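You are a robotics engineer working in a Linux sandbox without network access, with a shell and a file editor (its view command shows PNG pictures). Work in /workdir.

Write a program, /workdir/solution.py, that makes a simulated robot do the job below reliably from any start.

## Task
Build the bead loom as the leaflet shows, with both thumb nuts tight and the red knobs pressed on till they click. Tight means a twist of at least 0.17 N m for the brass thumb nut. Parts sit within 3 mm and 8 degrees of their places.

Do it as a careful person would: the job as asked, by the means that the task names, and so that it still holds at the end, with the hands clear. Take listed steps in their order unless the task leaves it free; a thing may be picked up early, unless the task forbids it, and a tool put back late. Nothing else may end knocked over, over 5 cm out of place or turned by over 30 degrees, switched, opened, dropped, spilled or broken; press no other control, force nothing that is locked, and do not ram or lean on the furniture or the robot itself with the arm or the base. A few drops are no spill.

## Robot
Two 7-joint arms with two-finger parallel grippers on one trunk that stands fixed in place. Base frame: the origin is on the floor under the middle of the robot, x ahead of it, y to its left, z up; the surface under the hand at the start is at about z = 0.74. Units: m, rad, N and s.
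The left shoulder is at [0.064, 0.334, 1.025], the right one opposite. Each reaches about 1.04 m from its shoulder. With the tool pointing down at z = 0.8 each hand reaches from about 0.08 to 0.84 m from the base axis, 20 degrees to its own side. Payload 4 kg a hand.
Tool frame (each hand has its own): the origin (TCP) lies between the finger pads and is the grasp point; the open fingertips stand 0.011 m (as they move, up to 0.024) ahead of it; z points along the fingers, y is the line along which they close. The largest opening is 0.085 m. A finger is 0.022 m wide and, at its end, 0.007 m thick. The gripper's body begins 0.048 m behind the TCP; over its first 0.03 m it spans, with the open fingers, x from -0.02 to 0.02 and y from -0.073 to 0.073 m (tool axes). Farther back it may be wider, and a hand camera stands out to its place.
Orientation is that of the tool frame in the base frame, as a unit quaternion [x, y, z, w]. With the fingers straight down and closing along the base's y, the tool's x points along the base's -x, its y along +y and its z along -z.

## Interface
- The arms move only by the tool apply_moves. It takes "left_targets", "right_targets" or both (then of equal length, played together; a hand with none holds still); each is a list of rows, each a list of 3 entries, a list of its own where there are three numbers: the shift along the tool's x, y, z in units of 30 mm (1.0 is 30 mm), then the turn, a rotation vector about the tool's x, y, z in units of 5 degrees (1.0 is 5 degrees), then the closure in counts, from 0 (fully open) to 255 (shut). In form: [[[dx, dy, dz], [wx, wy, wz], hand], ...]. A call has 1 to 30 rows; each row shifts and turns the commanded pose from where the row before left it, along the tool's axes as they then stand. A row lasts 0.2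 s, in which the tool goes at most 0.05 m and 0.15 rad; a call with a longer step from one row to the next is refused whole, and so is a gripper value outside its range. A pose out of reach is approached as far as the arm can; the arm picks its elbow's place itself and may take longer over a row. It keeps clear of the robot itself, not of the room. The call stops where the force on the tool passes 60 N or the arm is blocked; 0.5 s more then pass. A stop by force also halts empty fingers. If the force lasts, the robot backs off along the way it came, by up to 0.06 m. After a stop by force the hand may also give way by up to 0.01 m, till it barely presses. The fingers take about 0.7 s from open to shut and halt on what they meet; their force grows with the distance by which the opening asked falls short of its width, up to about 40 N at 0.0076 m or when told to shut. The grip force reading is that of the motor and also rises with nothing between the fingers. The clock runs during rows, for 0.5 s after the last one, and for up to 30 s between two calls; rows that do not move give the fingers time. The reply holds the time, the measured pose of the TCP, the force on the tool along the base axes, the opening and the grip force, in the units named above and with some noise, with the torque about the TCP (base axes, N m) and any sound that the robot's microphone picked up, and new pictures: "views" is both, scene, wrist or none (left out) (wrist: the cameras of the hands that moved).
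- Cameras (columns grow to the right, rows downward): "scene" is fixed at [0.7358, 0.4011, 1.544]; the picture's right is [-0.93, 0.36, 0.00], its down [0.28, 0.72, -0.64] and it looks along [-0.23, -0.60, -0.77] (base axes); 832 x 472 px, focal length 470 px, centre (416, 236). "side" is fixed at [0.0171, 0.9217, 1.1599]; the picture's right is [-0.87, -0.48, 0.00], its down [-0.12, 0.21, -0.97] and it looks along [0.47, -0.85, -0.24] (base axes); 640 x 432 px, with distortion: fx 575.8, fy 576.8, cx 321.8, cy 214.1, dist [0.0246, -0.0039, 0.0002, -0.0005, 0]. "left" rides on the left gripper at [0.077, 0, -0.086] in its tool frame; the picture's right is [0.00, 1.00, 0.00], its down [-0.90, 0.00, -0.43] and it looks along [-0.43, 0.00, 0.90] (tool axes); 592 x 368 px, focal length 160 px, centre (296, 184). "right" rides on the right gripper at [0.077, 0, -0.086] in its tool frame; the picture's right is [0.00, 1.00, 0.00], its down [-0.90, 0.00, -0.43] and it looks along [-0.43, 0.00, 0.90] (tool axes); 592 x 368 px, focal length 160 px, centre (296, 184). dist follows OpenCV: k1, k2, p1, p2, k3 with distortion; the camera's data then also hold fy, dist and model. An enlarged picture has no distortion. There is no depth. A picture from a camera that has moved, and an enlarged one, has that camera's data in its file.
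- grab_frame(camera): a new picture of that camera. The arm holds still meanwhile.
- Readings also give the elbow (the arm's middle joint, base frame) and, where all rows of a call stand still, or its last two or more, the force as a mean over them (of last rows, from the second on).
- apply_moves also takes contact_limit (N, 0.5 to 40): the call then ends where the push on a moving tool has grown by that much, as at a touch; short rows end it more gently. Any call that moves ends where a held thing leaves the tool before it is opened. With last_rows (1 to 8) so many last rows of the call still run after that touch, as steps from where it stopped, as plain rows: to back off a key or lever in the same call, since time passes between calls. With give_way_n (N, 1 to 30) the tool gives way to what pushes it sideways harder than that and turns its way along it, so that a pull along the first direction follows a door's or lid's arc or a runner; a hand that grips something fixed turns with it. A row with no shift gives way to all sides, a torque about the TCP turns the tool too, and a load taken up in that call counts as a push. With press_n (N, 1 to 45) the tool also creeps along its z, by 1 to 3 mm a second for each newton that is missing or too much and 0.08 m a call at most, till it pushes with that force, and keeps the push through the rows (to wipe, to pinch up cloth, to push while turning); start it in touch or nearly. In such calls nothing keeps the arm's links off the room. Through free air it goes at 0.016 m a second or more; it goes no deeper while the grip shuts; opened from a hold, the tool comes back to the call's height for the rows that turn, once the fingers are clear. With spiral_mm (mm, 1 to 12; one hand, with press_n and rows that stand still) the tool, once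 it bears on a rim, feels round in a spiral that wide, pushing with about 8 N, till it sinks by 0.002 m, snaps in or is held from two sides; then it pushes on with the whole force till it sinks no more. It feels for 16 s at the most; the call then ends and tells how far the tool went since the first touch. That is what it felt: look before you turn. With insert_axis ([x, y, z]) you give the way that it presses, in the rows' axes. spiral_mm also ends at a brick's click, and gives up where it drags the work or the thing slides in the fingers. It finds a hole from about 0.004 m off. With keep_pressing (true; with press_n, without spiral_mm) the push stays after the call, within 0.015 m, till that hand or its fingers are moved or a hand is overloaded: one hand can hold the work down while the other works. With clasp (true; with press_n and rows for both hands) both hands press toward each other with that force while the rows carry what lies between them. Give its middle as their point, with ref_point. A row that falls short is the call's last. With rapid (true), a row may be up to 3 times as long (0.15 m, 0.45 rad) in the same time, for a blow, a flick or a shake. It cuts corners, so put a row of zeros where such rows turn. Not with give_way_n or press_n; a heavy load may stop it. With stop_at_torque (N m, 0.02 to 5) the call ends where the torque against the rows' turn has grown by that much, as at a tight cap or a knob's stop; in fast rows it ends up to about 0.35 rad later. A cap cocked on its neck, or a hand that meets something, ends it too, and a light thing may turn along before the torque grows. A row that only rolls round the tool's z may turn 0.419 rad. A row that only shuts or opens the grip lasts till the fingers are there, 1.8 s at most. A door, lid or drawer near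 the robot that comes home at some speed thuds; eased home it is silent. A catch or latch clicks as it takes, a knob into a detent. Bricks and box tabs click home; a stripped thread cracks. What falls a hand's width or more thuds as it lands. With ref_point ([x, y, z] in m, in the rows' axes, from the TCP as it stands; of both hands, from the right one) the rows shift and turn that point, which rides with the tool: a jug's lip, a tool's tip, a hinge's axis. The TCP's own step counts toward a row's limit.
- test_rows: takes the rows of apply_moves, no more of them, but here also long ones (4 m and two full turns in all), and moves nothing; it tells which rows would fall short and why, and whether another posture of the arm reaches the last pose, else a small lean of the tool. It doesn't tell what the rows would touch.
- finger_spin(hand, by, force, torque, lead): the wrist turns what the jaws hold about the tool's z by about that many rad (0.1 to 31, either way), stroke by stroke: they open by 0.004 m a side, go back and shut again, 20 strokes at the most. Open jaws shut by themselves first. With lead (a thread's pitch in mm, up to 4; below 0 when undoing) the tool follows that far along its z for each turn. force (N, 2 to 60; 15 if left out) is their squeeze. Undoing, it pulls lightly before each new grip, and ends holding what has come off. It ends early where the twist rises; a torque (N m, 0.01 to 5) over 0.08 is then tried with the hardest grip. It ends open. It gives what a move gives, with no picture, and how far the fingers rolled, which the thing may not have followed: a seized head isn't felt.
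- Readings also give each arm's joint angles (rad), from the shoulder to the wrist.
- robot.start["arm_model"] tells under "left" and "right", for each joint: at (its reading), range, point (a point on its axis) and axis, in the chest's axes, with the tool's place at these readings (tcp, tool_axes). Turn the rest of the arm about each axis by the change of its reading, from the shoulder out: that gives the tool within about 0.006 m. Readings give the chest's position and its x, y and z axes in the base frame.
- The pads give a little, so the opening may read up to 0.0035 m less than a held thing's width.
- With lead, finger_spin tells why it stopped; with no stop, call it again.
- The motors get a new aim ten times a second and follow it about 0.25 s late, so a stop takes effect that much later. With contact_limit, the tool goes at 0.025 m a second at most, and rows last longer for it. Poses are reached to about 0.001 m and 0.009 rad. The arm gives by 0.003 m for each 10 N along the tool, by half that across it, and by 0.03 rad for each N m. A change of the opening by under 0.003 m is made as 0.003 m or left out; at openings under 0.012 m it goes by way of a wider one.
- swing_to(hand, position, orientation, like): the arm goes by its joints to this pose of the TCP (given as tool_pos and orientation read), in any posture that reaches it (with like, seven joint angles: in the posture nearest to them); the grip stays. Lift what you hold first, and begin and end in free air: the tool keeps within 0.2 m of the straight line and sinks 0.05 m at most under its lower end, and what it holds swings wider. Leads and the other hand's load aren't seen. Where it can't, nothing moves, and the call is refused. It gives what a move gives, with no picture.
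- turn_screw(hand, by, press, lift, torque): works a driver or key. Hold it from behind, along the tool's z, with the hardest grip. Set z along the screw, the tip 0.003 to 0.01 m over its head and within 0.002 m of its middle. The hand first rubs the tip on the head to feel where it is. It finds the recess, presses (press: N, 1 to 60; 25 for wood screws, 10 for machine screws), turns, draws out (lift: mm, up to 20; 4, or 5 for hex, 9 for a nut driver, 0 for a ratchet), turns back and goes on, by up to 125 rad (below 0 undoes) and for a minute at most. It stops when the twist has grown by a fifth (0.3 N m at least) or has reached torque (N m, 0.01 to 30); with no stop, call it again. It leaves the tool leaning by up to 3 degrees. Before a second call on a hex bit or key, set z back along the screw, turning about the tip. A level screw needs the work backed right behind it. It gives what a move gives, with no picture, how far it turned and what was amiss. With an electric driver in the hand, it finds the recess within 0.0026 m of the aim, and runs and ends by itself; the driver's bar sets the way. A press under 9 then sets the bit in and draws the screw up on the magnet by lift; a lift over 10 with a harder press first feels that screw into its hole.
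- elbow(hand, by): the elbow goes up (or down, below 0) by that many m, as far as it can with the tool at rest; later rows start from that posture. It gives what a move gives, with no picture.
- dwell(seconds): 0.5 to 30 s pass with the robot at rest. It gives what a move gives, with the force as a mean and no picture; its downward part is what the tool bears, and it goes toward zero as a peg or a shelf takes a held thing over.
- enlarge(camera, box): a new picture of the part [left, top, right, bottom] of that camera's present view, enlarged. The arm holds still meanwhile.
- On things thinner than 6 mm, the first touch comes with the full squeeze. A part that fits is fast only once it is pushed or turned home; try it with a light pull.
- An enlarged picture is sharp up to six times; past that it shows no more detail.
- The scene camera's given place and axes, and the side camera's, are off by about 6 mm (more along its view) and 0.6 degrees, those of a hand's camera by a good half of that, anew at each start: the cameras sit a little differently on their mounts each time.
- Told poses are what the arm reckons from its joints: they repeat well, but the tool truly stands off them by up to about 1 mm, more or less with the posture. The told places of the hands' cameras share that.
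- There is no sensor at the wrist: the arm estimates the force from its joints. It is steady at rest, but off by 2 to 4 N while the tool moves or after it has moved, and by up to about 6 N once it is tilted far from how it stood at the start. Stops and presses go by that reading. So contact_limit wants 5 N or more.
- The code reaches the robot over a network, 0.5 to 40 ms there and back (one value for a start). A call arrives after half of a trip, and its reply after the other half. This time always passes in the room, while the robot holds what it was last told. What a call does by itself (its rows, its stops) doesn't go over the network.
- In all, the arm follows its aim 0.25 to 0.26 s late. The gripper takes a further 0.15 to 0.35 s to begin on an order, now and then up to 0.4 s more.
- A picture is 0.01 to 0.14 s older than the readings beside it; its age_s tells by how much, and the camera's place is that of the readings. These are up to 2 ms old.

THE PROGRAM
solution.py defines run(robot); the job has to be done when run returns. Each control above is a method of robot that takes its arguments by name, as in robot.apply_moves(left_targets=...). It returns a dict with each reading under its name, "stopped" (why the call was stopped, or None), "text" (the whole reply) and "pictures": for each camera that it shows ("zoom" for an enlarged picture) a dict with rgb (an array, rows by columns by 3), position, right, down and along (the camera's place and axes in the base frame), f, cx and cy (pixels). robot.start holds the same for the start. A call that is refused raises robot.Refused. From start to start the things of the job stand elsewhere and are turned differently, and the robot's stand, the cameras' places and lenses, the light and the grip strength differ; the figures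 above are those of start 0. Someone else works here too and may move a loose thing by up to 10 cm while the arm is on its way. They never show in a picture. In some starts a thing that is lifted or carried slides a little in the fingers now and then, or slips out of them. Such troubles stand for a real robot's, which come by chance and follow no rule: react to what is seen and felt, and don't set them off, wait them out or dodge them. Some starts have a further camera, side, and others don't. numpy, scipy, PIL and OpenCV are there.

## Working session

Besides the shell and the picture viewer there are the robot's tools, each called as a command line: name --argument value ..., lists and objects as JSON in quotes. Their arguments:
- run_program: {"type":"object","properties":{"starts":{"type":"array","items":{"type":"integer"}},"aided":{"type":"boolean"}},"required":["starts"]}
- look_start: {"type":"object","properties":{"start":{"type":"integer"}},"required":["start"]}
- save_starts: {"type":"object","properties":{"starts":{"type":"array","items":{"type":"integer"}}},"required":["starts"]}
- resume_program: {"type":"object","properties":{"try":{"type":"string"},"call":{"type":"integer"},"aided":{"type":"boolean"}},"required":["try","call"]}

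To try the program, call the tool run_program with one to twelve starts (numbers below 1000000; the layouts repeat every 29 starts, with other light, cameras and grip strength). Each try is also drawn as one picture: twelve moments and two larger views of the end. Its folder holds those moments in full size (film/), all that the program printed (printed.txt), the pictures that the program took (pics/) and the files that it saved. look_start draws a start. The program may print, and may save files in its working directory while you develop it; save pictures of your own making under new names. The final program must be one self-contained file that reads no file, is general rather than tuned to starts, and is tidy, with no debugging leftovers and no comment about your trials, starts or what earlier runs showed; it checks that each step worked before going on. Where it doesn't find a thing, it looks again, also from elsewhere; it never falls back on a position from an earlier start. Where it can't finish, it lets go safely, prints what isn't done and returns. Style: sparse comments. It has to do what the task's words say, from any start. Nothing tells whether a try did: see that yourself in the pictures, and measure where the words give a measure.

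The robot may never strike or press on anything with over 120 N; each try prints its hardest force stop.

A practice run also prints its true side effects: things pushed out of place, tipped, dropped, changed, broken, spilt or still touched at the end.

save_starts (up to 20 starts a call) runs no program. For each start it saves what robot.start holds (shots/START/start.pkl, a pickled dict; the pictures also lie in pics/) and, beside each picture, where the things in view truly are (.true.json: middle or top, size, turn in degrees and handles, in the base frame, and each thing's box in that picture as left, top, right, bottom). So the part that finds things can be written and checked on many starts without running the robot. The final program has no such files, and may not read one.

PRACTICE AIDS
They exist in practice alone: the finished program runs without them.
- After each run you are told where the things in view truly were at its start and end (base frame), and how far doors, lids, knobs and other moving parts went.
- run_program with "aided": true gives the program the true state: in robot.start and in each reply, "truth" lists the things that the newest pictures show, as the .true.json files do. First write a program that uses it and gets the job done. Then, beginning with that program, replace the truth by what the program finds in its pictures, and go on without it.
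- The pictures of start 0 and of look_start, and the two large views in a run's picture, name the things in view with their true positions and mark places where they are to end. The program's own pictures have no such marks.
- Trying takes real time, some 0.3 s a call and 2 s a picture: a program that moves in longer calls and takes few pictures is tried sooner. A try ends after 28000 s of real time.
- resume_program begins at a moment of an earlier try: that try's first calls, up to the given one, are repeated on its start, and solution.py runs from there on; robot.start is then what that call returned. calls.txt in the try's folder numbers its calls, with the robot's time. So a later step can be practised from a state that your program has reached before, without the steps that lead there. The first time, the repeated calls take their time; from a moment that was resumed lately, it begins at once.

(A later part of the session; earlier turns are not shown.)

```bash
cd /workdir && cat src/a_head.py src/b_shot.py src/c_survey.py
```

```text
"""Builds the bead loom: spacers, combs, rollers, plain side, nuts, discs, knobs."""
import collections
import functools
import itertools

import cv2
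import numpy as np
from scipy import ndimage
from scipy.spatial import cKDTree
from scipy.spatial.transform import Rotation

MM = 0.001
TABLE = 0.74
UP = np.array([0.0, 0.0, 1.0])


class Trouble(Exception):
    """A step did not work out."""


# ---------------------------------------------------------------- geometry

def frame(p=(0, 0, 0), R=None):
    T = np.eye(4)
    T[:3, 3] = p
    if R is not None:
        T[:3, :3] = R
    return T


def turn(vector):
    return Rotation.from_rotvec(vector).as_matrix()


def turn_of(R):
    return Rotation.from_matrix(R).as_rotvec()


def flat(x, y, z, yaw=0.0):
    return frame((x, y, z), turn(UP * yaw))


def yaw_of(T):
    return np.arctan2(T[1, 0], T[0, 0])


def tilt_of(T):
    return np.arccos(np.clip(T[2, 2], -1, 1))


def carry(T, P):
    return np.asarray(P) @ T[:3, :3].T + T[:3, 3]


def shifted(T, by):
    return frame(T[:3, 3] + by, T[:3, :3])


def nudged(T, step):
    return T @ frame(step[:3], turn(step[3:]))


def swung(R, axis):
    """The attitude R, turned the shortest way till its z lies along axis."""
    across = np.cross(R[:, 2], unit(axis))
    return turn(unit(across) * np.arcsin(min(norm(across), 1))) @ R


def wrap(angle):
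    return (angle + np.pi) % (2 * np.pi) - np.pi


def unit(v):
    return v / (np.linalg.norm(v, axis=-1, keepdims=True) + 1e-12)


inv = np.linalg.inv
norm = np.linalg.norm


def fingertip(width):
    """How far the fingertips stand ahead of the TCP at this opening."""
    return np.sqrt(0.057 ** 2 - (width / 2 - 0.0058) ** 2) - 0.033


def hand_blocks(width):
    """The hand as tapered blocks in the tool frame, eight corners each."""
    tip, h = fingertip(width), width / 2

    def block(x, near, far):
        return np.array([(a, b, z) for y0, y1, z in (near, far) for a in x for b in (y0, y1)])

    finger = [block((-0.011, 0.011), (h, h + 0.008, tip), (h, h + 0.015, tip - 0.012)),
              block((-0.011, 0.011), (h, h + 0.015, tip - 0.012), (h, h + 0.015, tip - 0.038)),
              block((-0.014, 0.014), (h + 0.006, h + 0.016, tip - 0.032), (h, h + 0.031, tip - 0.043)),
              block((-0.019, 0.019), (h, h + 0.031, tip - 0.041), (0.005, 0.064 + 0.1 * width, -0.09))]
    return finger + [b * (1, -1, 1) for b in finger] + [
        block((-0.017, 0.017), (-0.02, 0.02, -0.046), (-0.045, 0.045, -0.075)),
        block((-0.04, 0.04), (-0.04, 0.04, -0.092), (-0.048, 0.048, -0.26)),
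        block((-0.062, -0.033), (-0.017, 0.017, -0.078), (-0.017, 0.017, -0.12)),
        block((0.06, 0.097), (-0.016, 0.016, -0.079), (-0.016, 0.016, -0.115)),
        block((0.03, 0.078), (-0.047, 0.047, -0.133), (-0.047, 0.047, -0.16))]


# ---------------------------------------------------------------- pictures

class Shot:
    """A hand camera's picture. The arm's mount correction applies to it at all times."""

    def __init__(self, picture, arm):
        self.rgb = np.asarray(picture["rgb"], np.uint8)
        self.f = picture["f"]
        self.centre = np.array([picture["cx"], picture["cy"]]) - 0.5
        axes = np.array([picture[k] for k in ("right", "down", "along")]).T
        self.told = frame(picture["position"], Rotation.from_matrix(axes).as_matrix())
        self.arm, self.tool = arm, arm.pose
        self.size = np.array(self.rgb.shape[1::-1])
        self.smooth = cv2.GaussianBlur(self.rgb.astype(np.float32), (0, 0), 0.8)
        self.clear = self.past_fingers(arm, MM if arm.calibrated else 6 * MM)

    @property
    def pose(self):
        return self.told @ self.arm.mount

    @property
    def eye(self):
        return self.pose[:3, 3]

    def pixels(self, P):
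        return P[..., :2] / np.maximum(P[..., 2:], 0.01) * self.f + self.centre

    def project(self, P):
        return self.pixels(carry(inv(self.pose), P))

    def on_level(self, uv, z):
        uv = (np.asarray(uv, float) - self.centre) / self.f
        ray = np.concatenate([uv, np.ones_like(uv[..., :1])], -1) @ self.pose[:3, :3].T
        return self.eye + ray * ((z - self.eye[2]) / ray[..., 2])[..., None]

    def level_map(self, z):
        """Homography from (x, y) on the level z to pixels."""
        K = np.array([[self.f, 0, self.centre[0]], [0, self.f, self.centre[1]], [0, 0, 1]])
        return K @ inv(self.pose)[:3] @ np.array([[1, 0, 0], [0, 1, 0], [0, 0, z], [0, 0, 1]])

    def cover(self, corners):
        """1 where the picture shows the block with these corners, else 0."""
        hull = cv2.convexHull(self.project(corners).astype(np.int32))
        return cv2.fillConvexPoly(np.zeros(self.rgb.shape[:2], np.uint8), hull, 1)

    def past_fingers(self, arm, margin):
        blocks = [block + margin * np.sign(block - block.mean(0)) for block in hand_blocks(arm.width)[:9]]
        return 1 - np.max([self.cover(carry(arm.pose, block)) for block in blocks], 0)

    def past_load(self):
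        load = self.arm.load
        if load:
            self.clear &= 1 - self.cover(load.corners(self.tool @ load.in_hand))
        return self

    def shows(self, uv, border=3):
        inside = ((uv > border) & (uv < self.size - 1 - border)).all(-1)
        at = np.clip(np.rint(uv), 0, self.size - 1).astype(int)
        return inside & (self.clear[at[..., 1], at[..., 0]] > 0)

    def colours(self, uv):
        at = [uv[..., 1], uv[..., 0]]
        return np.stack([ndimage.map_coordinates(self.smooth[..., k], at, order=1, mode="nearest")
                         for k in range(3)], -1)


def ramp(v, zero, one):
    return np.clip((v - zero) / (one - zero), 0, 1)


def likeness(rgb, white, material):
    """0 to 1: how much a colour looks like the material, given the table's colour."""
    c = np.log((rgb + 4) / (white + 4))
    warm, yellow, light = c[..., 0] - c[..., 1], c[..., 1] - c[..., 2], c[..., 0]
    tint = np.hypot(warm, yellow)
    if material == "table":
        return ramp(tint, 0.13, 0.07) * ramp(light, -0.6, -0.35)
    if material == "black":
        return ramp(tint, 0.22, 0.12) * ramp(light, -0.35, -0.65)
    if material == "steel":
        return ramp(tint, 0.2, 0.1)
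    if material == "red":
        return ramp(warm - yellow, 0.15, 0.4)
    brass = ramp(yellow - warm, 0.2, 0.36)
    if material == "brass":
        return np.maximum(brass, ramp(light + 0.5 * yellow, 0.05, 0.15) * ramp(warm, 0.06, 0.03))
    wood = ramp(yellow, 0.08, 0.18) * ramp(warm - yellow, 0.15, 0.03) * ramp(warm, -0.02, 0.04) * (1 - brass)
    if material == "wood":
        return wood
    dark = ramp(warm - 0.2 * light, 0.22, 0.3)
    return wood * (dark if material == "oak" else 1 - dark)


# ---------------------------------------------------------------- the table from above

CELL = 2.5 * MM
CORNER = np.array([0.15, -0.9])
GRID = (380, 520)
GRID_MAP = np.array([[0, CELL, CORNER[0]], [CELL, 0, CORNER[1]], [0, 0, 1]])
GRID_XY = CORNER + CELL * np.stack(np.indices(GRID), -1)


def cell(P):
    ij = np.clip(np.rint((np.asarray(P)[..., :2] - CORNER) / CELL), 0, np.array(GRID) - 1).astype(int)
    return ij[..., 0], ij[..., 1]


def box_distance(xy, centre, yaw, length, width):
    local = (xy - centre[:2]) @ turn(UP * yaw)[:2, :2]
    out = np.abs(local) - (length / 2, width / 2)
    return norm(np.maximum(out, 0), axis=-1) + np.minimum(out.max(-1), 0)


def table_colour(shot):
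    spots = np.concatenate([GRID_XY[70:240:4, 60:420:4], np.full((43, 90, 1), TABLE)], -1)
    uv = shot.project(spots.reshape(-1, 3))
    uv = uv[shot.shows(uv)]
    return np.median(shot.colours(uv), 0) if len(uv) > 200 else shot.arm.white


def backdrop(shot, white):
    """The table's colour as it varies over the picture."""
    weight = (likeness(shot.smooth, white, "table") * shot.clear)[..., None]
    mean = cv2.blur(np.dstack([shot.smooth * weight, weight]), (int(0.3 * shot.f),) * 2)
    return (mean[..., :3] + 0.02 * white) / (mean[..., 3:] + 0.02)


def peaks(score, least, apart, most):
    score, found = score.copy(), []
    while score.max() > least and len(found) < most:
        at = np.unravel_index(score.argmax(), score.shape)
        found.append((float(score[at]), at))
        score[norm(GRID_XY - GRID_XY[at], axis=-1) < apart] = -9
    return found


def layer(share, counts):
    return (255 * np.dstack([share * counts, counts])).astype(np.uint8)


class Survey:
    """Pictures of the table, merged on a grid. What lies in the cluttered cells counts less."""

    def __init__(self, shots, clutter, white=None):
        self.shots, self.interest = shots, 1 - np.float32(0.6) * clutter
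        self.whites = [table_colour(s) if white is None else white for s in shots]
        self.kept = {}

    def layers(self, material):
        """For each picture: how much each pixel looks like the material, and whether it counts."""
        def counts(shot):
            glare = ramp(shot.smooth.min(2), 215, 240) if material == "brass" else 0
            return shot.clear * (1 - 0.9 * glare)

        if material not in self.kept:
            self.kept[material] = [layer(likeness(s.smooth, backdrop(s, white), material), counts(s))
                                   for s, white in zip(self.shots, self.whites)]
        return self.kept[material]

    def mark_strays(self, things):
        """Adds the material "stray": whatever is neither the table nor one of these things."""
        self.kept["stray"] = []
        for shot, table in zip(self.shots, self.layers("table")):
            usual, clear = table[..., 0] / 255, shot.clear
            tone = np.log((shot.smooth[..., 0] + 4) / (shot.smooth[..., 2] + 4))
            for thing in things:
                cover = shot.cover(thing.corners()) > 0
                if thing.body.slabs and cover.any():
                    usual[cover] = ramp(np.abs(tone[cover] - np.median(tone[cover])), 0.16, 0.06)
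                else:
                    clear = clear * ~cover
            self.kept["stray"].append(layer(1 - usual, clear))

    def mosaic(self, material, height):
        total = np.zeros(GRID + (2,))
        for shot, shares in zip(self.shots, self.layers(material)):
            seen = cv2.warpPerspective(shares, shot.level_map(TABLE + height) @ GRID_MAP, GRID[::-1],
                                       flags=cv2.INTER_LINEAR | cv2.WARP_INVERSE_MAP)
            drop = shot.eye[2] - TABLE - height
            away = GRID_XY - shot.eye[:2]
            ahead = away @ shot.pose[:2, 2] - drop * shot.pose[2, 2] > 0.02
            total += seen * (ahead / (1 + (away ** 2).sum(-1) / drop ** 2) ** 3)[..., None]
        return (total[..., 0] / (total[..., 1] + 0.5)).astype(np.float32)

    def match(self, inside, around, distance):
        core, rim = (np.float32(mask / mask.sum()) for mask in (distance < -MM, np.abs(distance - 9 * MM) < 3 * MM))
        return (self.interest * cv2.filter2D(inside, -1, core, borderType=cv2.BORDER_CONSTANT)
                * cv2.filter2D(around, -1, rim))

    def rounds(self, material, radius, height, floor=0.0, bare=1.0):
        """Round things: (score, pose), best first. bare is the weight given to bare table about them."""
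        patch = CELL * (np.stack(np.indices((31, 31)), -1) - 15)
        inside = self.mosaic(material, floor + 0.7 * height)
        around = (1 - bare + bare * self.mosaic("table", 0.5 * height)) * (1 - inside)
        score = self.match(inside, around, norm(patch, axis=-1) - radius)
        return [(s, flat(*GRID_XY[at], TABLE + floor)) for s, at in peaks(score, 0.15, 0.02, 14)]

    def bars(self, material, length, width, height, least=0.35):
        """Oblong things: (score, pose), best first."""
        inside = self.mosaic(material, height)
        half = int((length / 2 + 0.02) / CELL)
        patch = CELL * (np.stack(np.indices((2 * half + 1,) * 2), -1) - half)
        best, yaws = np.zeros(GRID), np.zeros(GRID)
        for yaw in np.arange(0, np.pi, 0.009 / length):
            score = self.match(inside, 1 - inside, box_distance(patch, np.zeros(2), yaw, length, width))
            yaws[score > best], best = yaw, np.maximum(best, score)
        return [(s, flat(*GRID_XY[at], TABLE, yaws[at])) for s, at in peaks(best, least, 0.3 * length, 8)]

    def refine(self, thing, screens=(), askew=False):
        """(merit, pose): the thing's rough pose made exact, and how well the nearest pictures bear it out."""
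        def trial(first):
            pose = thing.pose
            for steps in [first] + stages[1:]:
                pose = search(thing.body, pose, shots, steps, screens, pose @ inv(thing.pose) @ about)
            pose, _, traces = fit(thing.body, pose, shots, spread, screens, about, reaches)
            if not traces:
                return 0.0, pose
            colour = np.concatenate([t.fitting(t.shot.colours(t.uv - 2.5 * t.normal)) for t in traces]).mean()
            return firmness(pose, traces) * min(1, sum(t.in_view for t in traces) / 2.4) * min(1, 0.4 + colour), pose

        shots, about = sorted(self.shots, key=lambda shot: norm(shot.eye - thing.middle))[:4], thing.level_frame()
        if thing.length > 0.05:
            lifts, dips = (np.arange(-8, 13, 4), span(27, 9) / thing.length) if askew else ((0,), (0,))
            stages = [sweep(y=span(10, 1), z=lifts, pitch=dips, yaw=span(14, 2) / thing.length), sweep(span(30, 1))]
        elif thing.height > 0.05 and askew:
            about, stages = thing.pose, [sweep(z=(0, 3, 6), roll=span(300, 20), pitch=span(300, 20))]
        else:
            stages = [sweep(span(8, 1), span(8, 1), (0, 3, 6) if askew else (0,))]
        if askew and thing.body.slabs:
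            stages.append(sweep(y=span(4, 1), z=span(6, 2), roll=span(360, 40)))
        spread, reaches = (ASKEW, (5, 3, 2)) if askew else ((5, 5, 0.5, 0.3, 0.3, 30), (3, 2))
        strips = np.array_split(stages[0], 4 if thing.lying and thing.length > 0.05 else 1)
        return max(map(trial, strips), key=lambda t: t[0])

    def heights(self):
        """Height of whatever stands on the table, by matching each picture with its neighbours."""
        top = min(s.eye[2] for s in self.shots)
        levels = top - 1 / np.linspace(1 / (top - TABLE + 0.02), 1 / (top - TABLE - 0.22), 80)
        grey = [np.log(s.smooth.mean(2) + 30) for s in self.shots]
        detail = [g - cv2.GaussianBlur(g, (0, 0), 3) for g in grey]
        clear = [cv2.erode(s.clear, np.ones((13, 13), np.uint8)) for s in self.shots]
        detail = [d * c for d, c in zip(detail, clear)]
        clouds = []
        for i, shot in enumerate(self.shots):
            power = cv2.blur(detail[i] ** 2, (9, 9))
            on_table = shot.on_level(np.stack(np.indices(power.shape)[::-1], -1), TABLE)[..., 0] > 0.3
            at = np.nonzero((power > 0.012 ** 2) & (np.abs(detail[i]) > 0.015) & on_table)
            agree = []
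            for z in levels:
                both = []
                for j in range(max(0, i - 2), min(len(self.shots), i + 3)):
                    if j != i:
                        other = cv2.warpPerspective(
                            detail[j], self.shots[j].level_map(z) @ inv(shot.level_map(z)), tuple(shot.size),
                            flags=cv2.INTER_LINEAR | cv2.WARP_INVERSE_MAP)
                        both.append(2 * cv2.blur(other * detail[i], (9, 9))[at]
                                    / (power[at] + cv2.blur(other ** 2, (9, 9))[at]))
                agree.append(np.sort(both, 0)[-2:].mean(0))
            agree = np.array(agree)
            best = agree.argmax(0)
            rival = np.where(np.abs(np.arange(len(levels))[:, None] - best) > 5, agree, -1).max(0)
            sure = (agree.max(0) > 0.72) & (agree.max(0) > rival + 0.1)
            clouds.append(shot.on_level(np.stack(at[::-1], -1)[sure], levels[best[sure]]))
        heights = np.zeros(GRID, np.float32)
        trees = [cKDTree(cloud) for cloud in clouds]
        for cloud in clouds:
            cloud = cloud[cloud[:, 2] > TABLE + 0.008]
            support = sum(np.minimum(t.query_ball_point(cloud, 0.008, return_length=True), 3) for t in trees)
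            cloud = cloud[support >= 8]
            np.maximum.at(heights, cell(cloud), cloud[:, 2] - TABLE)
        return heights
```

```bash
cd /workdir && cat src/d_fit.py src/e_arm.py
```

```text
# ---------------------------------------------------------------- shapes and edge fitting

ON_TABLE = (5, 5, 0.15, 0.3, 0.3, 30)
ASKEW = (5, 5, 5, 100, 100, 100)


class Body:
    """A part made of upright cylinders (x, y, r, z0, z1, material), slabs (length, width, z0, z1, material)
    and holes (x, y, r, z, material). Given in mm, with the origin under its middle. Its true outline may stray
    by rough."""

    def __init__(self, cylinders=(), slabs=(), holes=(), rough=0.2):
        self.rough = rough * MM
        self.cylinders, self.slabs, self.holes = (
            [tuple(v * MM for v in item[:-1]) + item[-1:] for item in items] for items in (cylinders, slabs, holes))

    def hides(self, eye, P):
        """Which points lie behind the body, seen from the eye."""
        ray = P - eye
        ray[np.abs(ray) < 1e-9] = 1e-9
        hidden = np.zeros(len(P), bool)
        slack = 0.15 * MM

        def between(axis, low, high):
            return np.sort([(low + slack - eye[axis]) / ray[:, axis], (high - slack - eye[axis]) / ray[:, axis]], 0)

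        for x, y, r, z0, z1, _ in self.cylinders:
            start = eye[:2] - (x, y)
            a, b = (ray[:, :2] ** 2).sum(1), ray[:, :2] @ start
            root = np.sqrt(np.maximum(b * b - a * (start @ start - (r - slack) ** 2), 0))
            enter, leave = between(2, z0, z1)
            hidden |= np.maximum(enter, (-b - root) / a).clip(0) < np.minimum(leave, (root - b) / a).clip(None, 1)
        for length, width, z0, z1, _ in self.slabs:
            spans = np.array([between(0, -length / 2, length / 2), between(1, -width / 2, width / 2),
                              between(2, z0, z1)])
            hidden |= spans[:, 0].max(0).clip(0) < spans[:, 1].min(0).clip(None, 1)
        return hidden

    def outline(self, eye):
        """Visible edge points with their tangents, the way out of the material, and the material."""
        edges = []

        def add(P, along, out, material):
            edges.append((P, np.broadcast_to(along, P.shape), np.broadcast_to(out, P.shape),
                          np.full(len(P), material)))

        def spokes(r):
            angle = np.linspace(0, 2 * np.pi, int(24 + r / (0.25 * MM)), endpoint=False)
            return np.stack([np.cos(angle), np.sin(angle), 0 * angle], 1)

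        for x, y, r, z0, z1, material in self.cylinders:
            out = spokes(r)
            P = out * r + (x, y, 0)
            facing = ((eye - P) * out).sum(1) > 0
            for z, keep in ((z1, facing != (eye[2] > z1)), (z0, facing != (eye[2] < z0))):
                add(P[keep] + UP * z, np.cross(UP, out[keep]), out[keep] + UP * np.sign(2 * z - z0 - z1), material)
            away = np.array([eye[0] - x, eye[1] - y, 0])
            if norm(away) > r:
                steep = norm(away) / norm(eye - (x, y, z1))
                heights = np.linspace(z0, z1, int((z1 - z0) * steep / (0.8 * MM)) + 2)[1:-1]
                for side in (-1, 1):
                    out = turn(UP * side * np.arccos(r / norm(away))) @ unit(away)
                    add(out * r + (x, y, 0) + heights[:, None] * UP, UP, out, material)
        for length, width, z0, z1, material in self.slabs:
            for out in np.array([(1.0, 0, 0), (-1, 0, 0), (0, 1, 0), (0, -1, 0)]):
                reach, span = (length / 2, width / 2) if out[0] else (width / 2, length / 2)
                along = np.cross(UP, out)
                steps = np.linspace(7 * MM - span, span - 7 * MM, 24 if out[0] else int(span / (1.5 * MM)))
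                P = out * reach + steps[:, None] * along
                add(P + UP * z1, along, out, material)
                if eye @ out - reach > 0.25 * (eye[2] - z1):
                    add(P[::3] + UP * z0, along, out, material)
        for x, y, r, z, material in self.holes:
            out = spokes(r)
            add(out * r + (x, y, z), np.cross(UP, out), -out, material)
        P, along, out, material = (np.concatenate(column) for column in zip(*edges))
        seen = ~self.hides(eye, P)
        return P[seen], along[seen], out[seen], material[seen]


class Pads(Body):
    """The grey front faces of the open fingers' pads, in the tool frame."""
    FACES = [np.array([(11, 49.15, -26), (11, 49.15, 7.4), (11, 44.05, 7.4), (11, 44.05, -26)]) * (MM, side * MM, MM)
             for side in (-1, 1)]

    def outline(self, eye):
        edges = [(p + t * (q - p), unit(q - p), p + q - 2 * face.mean(0))
                 for face in self.FACES for p, q in zip(face, face[1:]) for t in np.linspace(0.15, 0.85, 20)]
        return *np.array(edges).transpose(1, 0, 2), np.full(len(edges), "steel")


class Trace:
    """A body's outline at some pose in one shot. screens: (body, pose) of what may stand in front of it."""

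    def __init__(self, shot, body, pose, screens=()):
        P, along, out, material = body.outline(carry(inv(pose), shot.eye))
        uv = shot.project(carry(pose, P))
        tangent = unit(shot.project(carry(pose, P + 1e-5 * along)) - uv)
        normal = tangent[:, ::-1] * (1, -1)
        normal *= np.sign(((shot.project(carry(pose, P + 1e-5 * out)) - uv) * normal).sum(1))[:, None]
        seen = shot.shows(uv, 6)
        for screen, at in screens:
            seen &= ~screen.hides(carry(inv(at), shot.eye), carry(inv(at) @ pose, P))
        self.shot, self.P, self.uv, self.rough = shot, P[seen], uv[seen], body.rough
        self.normal, self.material, self.in_view = normal[seen], material[seen], seen.mean()

    def fitting(self, colours):
        match = np.zeros(colours.shape[:-1])
        for material in set(self.material):
            own = self.material == material
            match[own] = likeness(colours[own], self.shot.arm.white, material)
        return match

    def rate(self, poses):
        """Summed edge evidence for each of the poses."""
        view = inv(self.shot.pose) @ poses
        uv = self.shot.pixels(np.einsum("kij,nj->nki", view[:, :3, :3], self.P) + view[:, :3, 3])
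        inner, outer = (self.shot.smooth[at[..., 1], at[..., 0]] for at in (
            np.clip(np.rint(uv + side * 2.2 * self.normal[:, None]), 0, self.shot.size - 1).astype(int)
            for side in (-1, 1)))
        contrast = norm(inner - outer, axis=-1)
        return (contrast / (contrast + 20) * (0.3 + 0.7 * self.fitting(inner))).sum(0)

    def snap(self, reach):
        """Finds the picture's edge within reach pixels of each outline point."""
        steps = np.arange(-reach - 2.5, reach + 2.51, 0.5)
        profile = self.shot.colours(self.uv[:, None] + steps[:, None] * self.normal[:, None])
        slope = norm(profile[:, 6:-2] - profile[:, 2:-6], axis=-1)
        left, mid, right = slope[:, :-2], slope[:, 1:-1], slope[:, 2:]
        steps = steps[5:-5]
        merit = (mid / (mid + 15) * (0.4 + 0.6 * self.fitting(profile[:, :-10]))
                 * (1 - 0.4 * (steps / reach) ** 2) * ((mid >= left) & (mid > right) & (mid > 4)))
        at = np.arange(len(merit)), merit.argmax(1)
        fine = 0.25 * (right[at] - left[at]) / np.maximum(2 * mid[at] - left[at] - right[at], 1e-3)
        self.edge = self.uv + (steps[at[1]] + fine.clip(-0.25, 0.25))[:, None] * self.normal
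        self.weight = (merit[at] > 0) * mid[at] / (mid[at] + 8)
        return self

    def miss(self, pose):
        return ((self.shot.project(carry(pose, self.P)) - self.edge) * self.normal).sum(1)

    def found(self, pose):
        slack = max(1, self.rough * self.shot.f / norm(self.shot.eye - carry(pose, self.P.mean(0))))
        return (np.abs(self.miss(pose)) < slack) * ramp(self.weight, 0.35, 0.55)

    def weeded(self, pose):
        self.weight = self.weight * (np.abs(self.miss(pose)) < 1)
        return self


def solve(miss, weight, x, spread, width):
    """Robust least squares; x is held to zero by the given spreads."""
    for _ in range(5):
        r = miss(x)
        J = np.stack([(miss(x + d) - r) / 1e-6 for d in 1e-6 * np.eye(len(x))], 1) * spread
        w = weight * np.maximum(1 - (r / width) ** 2, 0) ** 2
        x = x - spread * np.linalg.solve(J.T @ (J * w[:, None]) + np.eye(len(x)), J.T @ (w * r) + x / spread)
    return x


def search(body, pose, shots, steps, screens=(), about=None):
    """The best of the poses that the steps lead to: shifts and turns in the frame about, else in the body's."""
    about = pose if about is None else about
    poses = np.tile(np.eye(4), (len(steps), 1, 1))
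    poses[:, :3, 3], poses[:, :3, :3] = steps[:, :3], turn(steps[:, 3:])
    poses = about @ poses @ inv(about) @ pose
    traces = [Trace(shot, body, pose, screens) for shot in shots]
    score = np.concatenate([sum(t.rate(poses[i:i + 500]) for t in traces) for i in range(0, len(poses), 500)])
    return poses[score.argmax()] if score.any() else pose


def span(reach, pitch):
    return np.arange(-reach, reach + pitch / 2, pitch)


def sweep(x=(0,), y=(0,), z=(0,), roll=(0,), pitch=(0,), yaw=(0,)):
    """All combinations of these shifts (mm) and turns (mrad)."""
    return np.array(list(itertools.product(x, y, z, roll, pitch, yaw))) * MM


def fit(body, pose, shots, spread, screens=(), about=None, reaches=(6, 3, 2)):
    """Draws the body's outline onto the edges. Gives the pose, the share of the outline found, the traces."""
    about = pose if about is None else about
    x, spread, rest = np.zeros(6), np.asarray(spread) * MM, inv(about) @ pose
    for reach in reaches:
        traces = [Trace(shot, body, nudged(about, x) @ rest, screens) for shot in shots]
        traces = [t.snap(reach) for t in traces if len(t.P) > 8]
        if not traces:
            return pose, 0.0, []

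        def miss(step):
            at = nudged(about, step) @ rest
            return np.concatenate([t.miss(at) for t in traces])

        weight = np.concatenate([t.weight for t in traces])
        x = solve(miss, weight, x, spread, 1.2 * reach)
    pose = nudged(about, x) @ rest
    return pose, float(np.concatenate([t.found(pose) for t in traces]).mean()), traces


def firmness(pose, traces):
    """The share of the outline found, counting the edges that run in the direction where it is least."""
    if not traces:
        return 0.0
    normal, found = np.concatenate([t.normal for t in traces]), np.concatenate([t.found(pose) for t in traces])
    return np.linalg.eigvals(np.linalg.solve(normal.T @ normal + 5 * np.eye(2), (normal.T * found) @ normal)).real.min()


def fit_mount(arm, pose, traces, pads=()):
    """Finds where the camera truly sits on the hand, from one board seen from many sides and from the pads."""
    def miss(x):
        arm.mount = nudged(np.eye(4), x[:6])
        at = nudged(pose, x[6:])
        return np.concatenate([t.miss(at) for t in traces] + [t.miss(t.shot.tool) for t in pads])

    weight = np.concatenate([0.02 * t.weight for t in traces] + [0.2 * t.weight for t in pads])
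    x = np.zeros(12)
    for width in (200, 30, 8):
        x = solve(miss, weight, x, np.array([3, 3, 5, 6, 6, 6, 20, 20, 1, 0.3, 0.3, 50]) * MM, width)
    return nudged(pose, x[6:]), float(np.percentile(np.abs(miss(x))[weight > 0], 90))


# ---------------------------------------------------------------- arms

OPEN = 0.0852


class Slipped(Trouble):
    """What the hand held has left it."""


def attitude(heading, lean=0.0, roll=0.0):
    """Fingers down with the camera toward heading; lean swings the fingers to the camera's side."""
    return turn(UP * heading) @ turn((roll, -lean, 0)) @ np.diag([1.0, -1, -1])


def tilt_and_heading(R):
    tilt = unit(np.cross(-UP, R[:3, 2])) * np.arccos(np.clip(-R[2, 2], -1, 1))
    return tilt, yaw_of(turn(-tilt) @ R[:3, :3])


class Arm:
    def __init__(self, robot, side):
        self.robot, self.side = robot, side
        model = robot.start["arm_model"][side]
        joints = np.array(model["point"]) + robot.start["chest position"]
        self.shoulder = np.append(joints[0, :2], joints[1, 2])
        self.upper, self.fore = norm(joints[3] - joints[1]), norm(joints[5] - joints[3])
        self.reach, self.limits, self.cramped = self.upper + self.fore - 0.016, np.array([2.2, 1.95, 2.4]), False
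        self.hand_length = norm(np.subtract(model["tcp"], model["point"][5]))
        self.roll_sign = np.sign(model["axis"][6][2])
        self.mount, self.calibrated = np.eye(4), False
        self.closure, self.load, self.load_width, self.clicks = 0, None, 0.0, 0
        self.read(robot.start)
        self.aim, self.trail = self.pose, [self.pose]
        first = Shot(robot.start["pictures"][side], self)
        self.lens = first.f, first.centre, first.size
        self.camera = inv(self.pose) @ first.told
        self.white = np.full(3, 190.0)
        self.white = table_colour(first)

    def read(self, reply):
        def own(name):
            return reply[f"{self.side}_{name}"]

        self.pose = frame(own("tool_pos"), Rotation.from_quat(own("orientation")).as_matrix())
        self.force, self.torque = np.array(own("wrist_force")), np.array(own("ft_torque"))
        self.width, self.joints = own("grip_width"), own("joint angles")
        self.stopped, self.text = reply["stopped"], reply["text"]

    @property
    def at(self):
        return self.pose[:3, 3]

    def bearing(self, p):
        return np.arctan2(p[1] - self.shoulder[1], p[0] - self.shoulder[0])

    def to_wrist(self, T):
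        return T[:3, 3] - self.hand_length * T[:3, 2] - self.shoulder

    def stretch(self, T):
        return norm(self.to_wrist(T))

    def wrist(self, T):
        """How far the last three joints stand from their middles when the elbow is up."""
        out, far = unit(self.to_wrist(T)), self.stretch(T)
        up = unit(UP - out[2] * out)
        dip = np.arccos(np.clip((far ** 2 + self.fore ** 2 - self.upper ** 2) / (2 * far * self.fore), -1, 1))
        fore = np.cos(dip) * out - np.sin(dip) * up
        hinge = unit(np.cross(fore, T[:3, 2]))
        return np.arccos(np.clip([hinge @ np.cross(up, out), fore @ T[:3, 2], -hinge @ T[:3, 1]], -1, 1))

    def twist(self, T):
        return abs(wrap(tilt_and_heading(T)[1] - self.bearing(T[:3, 3])))

    def reaches(self, T):
        return 0.25 < self.stretch(T) < self.reach and self.twist(T) < 2.4 and (self.wrist(T) < self.limits).all()

    def eased(self, T):
        """The pose, tipped as far as it takes to bring it into reach."""
        axis = unit(np.cross(T[:3, 3] - self.shoulder, UP))
        for angle in np.arange(0, 1, 0.01):
            tipped = frame(T[:3, 3], turn(axis * angle) @ T[:3, :3])
            if self.stretch(tipped) < self.reach + 0.003 and self.wrist(tipped)[1] < self.limits[1] + 0.02:
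                break
        return tipped

    def line(self, start, goal, step=0.04):
        """Poses along a straight way; the wrist turns the way round that its joint allows."""
        (tilt0, head0), (tilt1, head1) = tilt_and_heading(start), tilt_and_heading(goal)
        p0, p1 = start[:3, 3], goal[:3, 3]
        wound = self.roll_sign * self.joints[6] if start is self.aim and self.twist(start) > 2.5 else 0
        twist0, twist1 = wound + wrap(head0 - self.bearing(p0) - wound), wrap(head1 - self.bearing(p1))
        if abs(wrap(twist1 - twist0)) < 0.3:
            twist1 = twist0 + wrap(twist1 - twist0)
        head0, head1 = self.bearing(p0) + twist0, self.bearing(p1) + twist1
        count = int(max(norm(p1 - p0) / step, np.hypot(head1 - head0, norm(tilt1 - tilt0)) / 0.135)) + 1
        return [self.eased(frame(p0 + t * (p1 - p0),
                                 turn(tilt0 + t * (tilt1 - tilt0)) @ attitude(head0 + t * (head1 - head0))))
                for t in np.arange(1, count + 1) / count]

    def send(self, rows, **options):
        self.read(self.robot.apply_moves(**{f"{self.side}_targets": rows}, **options))
        self.clicks += any(line.startswith("heard") and ("snap" in line or "click" in line)
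                           for line in self.text.splitlines())
        if "out of reach" in self.text:
            self.aim, self.cramped = self.pose, True
            self.reach, self.limits = self.reach - 0.003, self.limits - (0.1, 0.02, 0.05)
            raise Trouble("the arm fell short of a pose")
        if "the measured one" in self.text:
            self.aim = self.pose
        elif self.stopped or "press_n" in options:
            self.recall(0)
        if self.load and self.width < self.load_width - 0.005:
            raise Slipped(f"the {self.load.name} slipped out of the fingers")

    def recall(self, slack=1.1 * MM):
        """Corrects the record of the commanded pose where it has drifted from the measured one."""
        off = inv(self.aim) @ self.pose
        self.aim = frame((self.pose if norm(off[:3, 3]) > slack else self.aim)[:3, 3],
                         (self.pose if norm(turn_of(off[:3, :3])) > 0.013 else self.aim)[:3, :3])

    def row(self, step):
        return [(step[:3] / 0.03).tolist(), (np.degrees(step[3:]) / 5).tolist(), self.closure]

    def follow(self, way, rest=0, **options):
        """Sends the poses as rows. False if something stopped the hand."""
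        rows, aims, aim = [], [], self.aim
        for goal in way:
            gap = inv(aim) @ goal
            for left in range(int(max(norm(gap[:3, 3]) / 0.047, norm(turn_of(gap[:3, :3])) / 0.145)) + 1, 0, -1):
                gap = inv(aim) @ goal
                step = np.concatenate([(gap[:3, 3] / left).round(4), (turn_of(gap[:3, :3]) / left).round(3)])
                rows.append(self.row(step))
                aim = nudged(aim, step)
                aims.append(aim)
        rows += [self.row(np.zeros(6))] * rest
        aims += [aim] * rest
        self.trail = [self.aim] + aims
        for i in range(0, len(rows), 30):
            self.aim = aims[i:i + 30][-1]
            self.send(rows[i:i + 30], **options)
            if self.stopped:
                return False
        return True

    def back_off(self):
        """Goes back a stretch along the last way."""
        reached = np.argmin([norm(aim - self.pose) for aim in self.trail])
        self.follow(self.trail[reached::-1][:12], 1)

    def go(self, goal, step=0.04, rest=0, **options):
        return self.follow(self.line(self.aim, goal, step), rest, **options)

    def lift(self, by, step=0.02, rest=0, **options):
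        return self.go(shifted(self.aim, UP * by), step, rest, **options)

    def spin(self, angle, pace, rest=0, **options):
        """Rolls the tool about its z, clockwise when it points down."""
        count = int(abs(angle) / pace) + 1
        step = np.array([0, 0, 0, 0, 0, round(angle / count, 3)])
        self.trail = [nudged(self.aim, i * step) for i in range(count + 1)]
        self.aim = self.trail[-1]
        self.send([self.row(step)] * count + [self.row(0 * step)] * rest, **options)

    def press(self, newtons, most, until=lambda: False):
        """Pushes straight down with that force, if it meets something within most."""
        idle, start = self.force[2], self.at[2]
        for _ in range(25):
            missing = newtons - (self.force[2] - idle)
            if missing < 1 or until():
                return True
            if start - self.at[2] > most or not self.lift(-np.clip(missing / 3000, MM, 0.004), 1.2 * MM, rest=1):
                break
        return False

    def raise_elbow(self):
        if abs(self.joints[2]) > 1:
            self.read(self.robot.elbow(hand=self.side, by=0.4))
            self.recall()

    def unwind(self):
        """Brings the arm into its usual posture: elbow up, fingers down, wrist not twisted."""
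        ahead = self.bearing(self.at)
        goal = self.eased(frame(self.at, attitude(ahead)))
        self.cramped = False
        self.read(self.robot.swing_to(
            hand=self.side, position=self.at.tolist(), like=[self.roll_sign * ahead, 0.3, 0, 1.8, 0, 1, 0],
            orientation=Rotation.from_matrix(goal[:3, :3]).as_quat().tolist()))
        self.aim = self.pose

    def unload(self):
        self.follow([frame(self.at, self.aim[:3, :3])], 1)

    def jaws(self, width):
        self.closure = int(np.clip(round(255 * (1 - width / OPEN)), 0, 255))
        self.follow([], 2)

    def settle(self, goal, points, within=0.3 * MM):
        """Brings points that ride with the tool to where goal puts them. The aim moves in coarse steps,
        so a few aims are tried and the best is kept."""
        tried, aim = [], goal
        self.recall()
        for attempt in range(9):
            self.go(aim, 0.02, rest=1)
            miss = carry(goal, points) - carry(self.pose, points)
            worst = norm(miss[:, :2], axis=1).max()
            if worst < within * (1 + 0.1 * attempt):
                return
            tried.append((worst, self.aim))
            dither = 0.1 * MM * attempt * np.array([np.cos(2.4 * attempt), np.sin(2.4 * attempt), 0])
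            swing = turn_of(goal[:3, :3] @ self.pose[:3, :3].T)
            aim = frame(aim[:3, 3] + 0.8 * miss.mean(0) * (1, 1, 0) + dither,
                        turn(0.6 * swing * (np.abs(swing) > 0.006)) @ aim[:3, :3])
        self.go(min(tried, key=lambda t: t[0])[1], rest=1)

    def trace_pads(self):
        self.jaws(OPEN)
        shots = [self.look(carry(self.pose, face), 0.004) for face in Pads.FACES]
        for shot in shots:
            shot.clear[:] = 1
        pose = search(Pads(), self.pose, shots, sweep(span(3, 0.3), span(3, 0.3), span(3, 0.4)))
        pose, share, traces = fit(Pads(), pose, shots, (2, 2, 2, 10, 10, 10))
        return [trace.weeded(pose) for trace in traces if share > 0.85]

    def glance(self):
        return Shot(self.robot.grab_frame(camera=self.side)["pictures"][self.side], self)

    def look(self, points, margin=0.012):
        """An enlarged picture round the points."""
        f, centre, size = self.lens
        P = carry(inv(self.pose @ self.camera @ self.mount), np.reshape(points, (-1, 3)))
        scale = f / np.maximum(P[:, 2:], 0.03)
        low, high = (centre + ((P[:, :2] - margin) * scale).min(0), centre + ((P[:, :2] + margin) * scale).max(0))
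        low, high = np.clip(low, 0, size), np.clip(high, 0, size)
        half = size / 2 * np.clip(((high - low) / size).max(), 1 / 6, 0.9)
        middle = np.clip((low + high) / 2, half, size - half)
        box = np.concatenate([middle - half, middle + half]).round(1).tolist()
        return Shot(self.robot.enlarge(camera=self.side, box=box)["pictures"]["zoom"], self)
```

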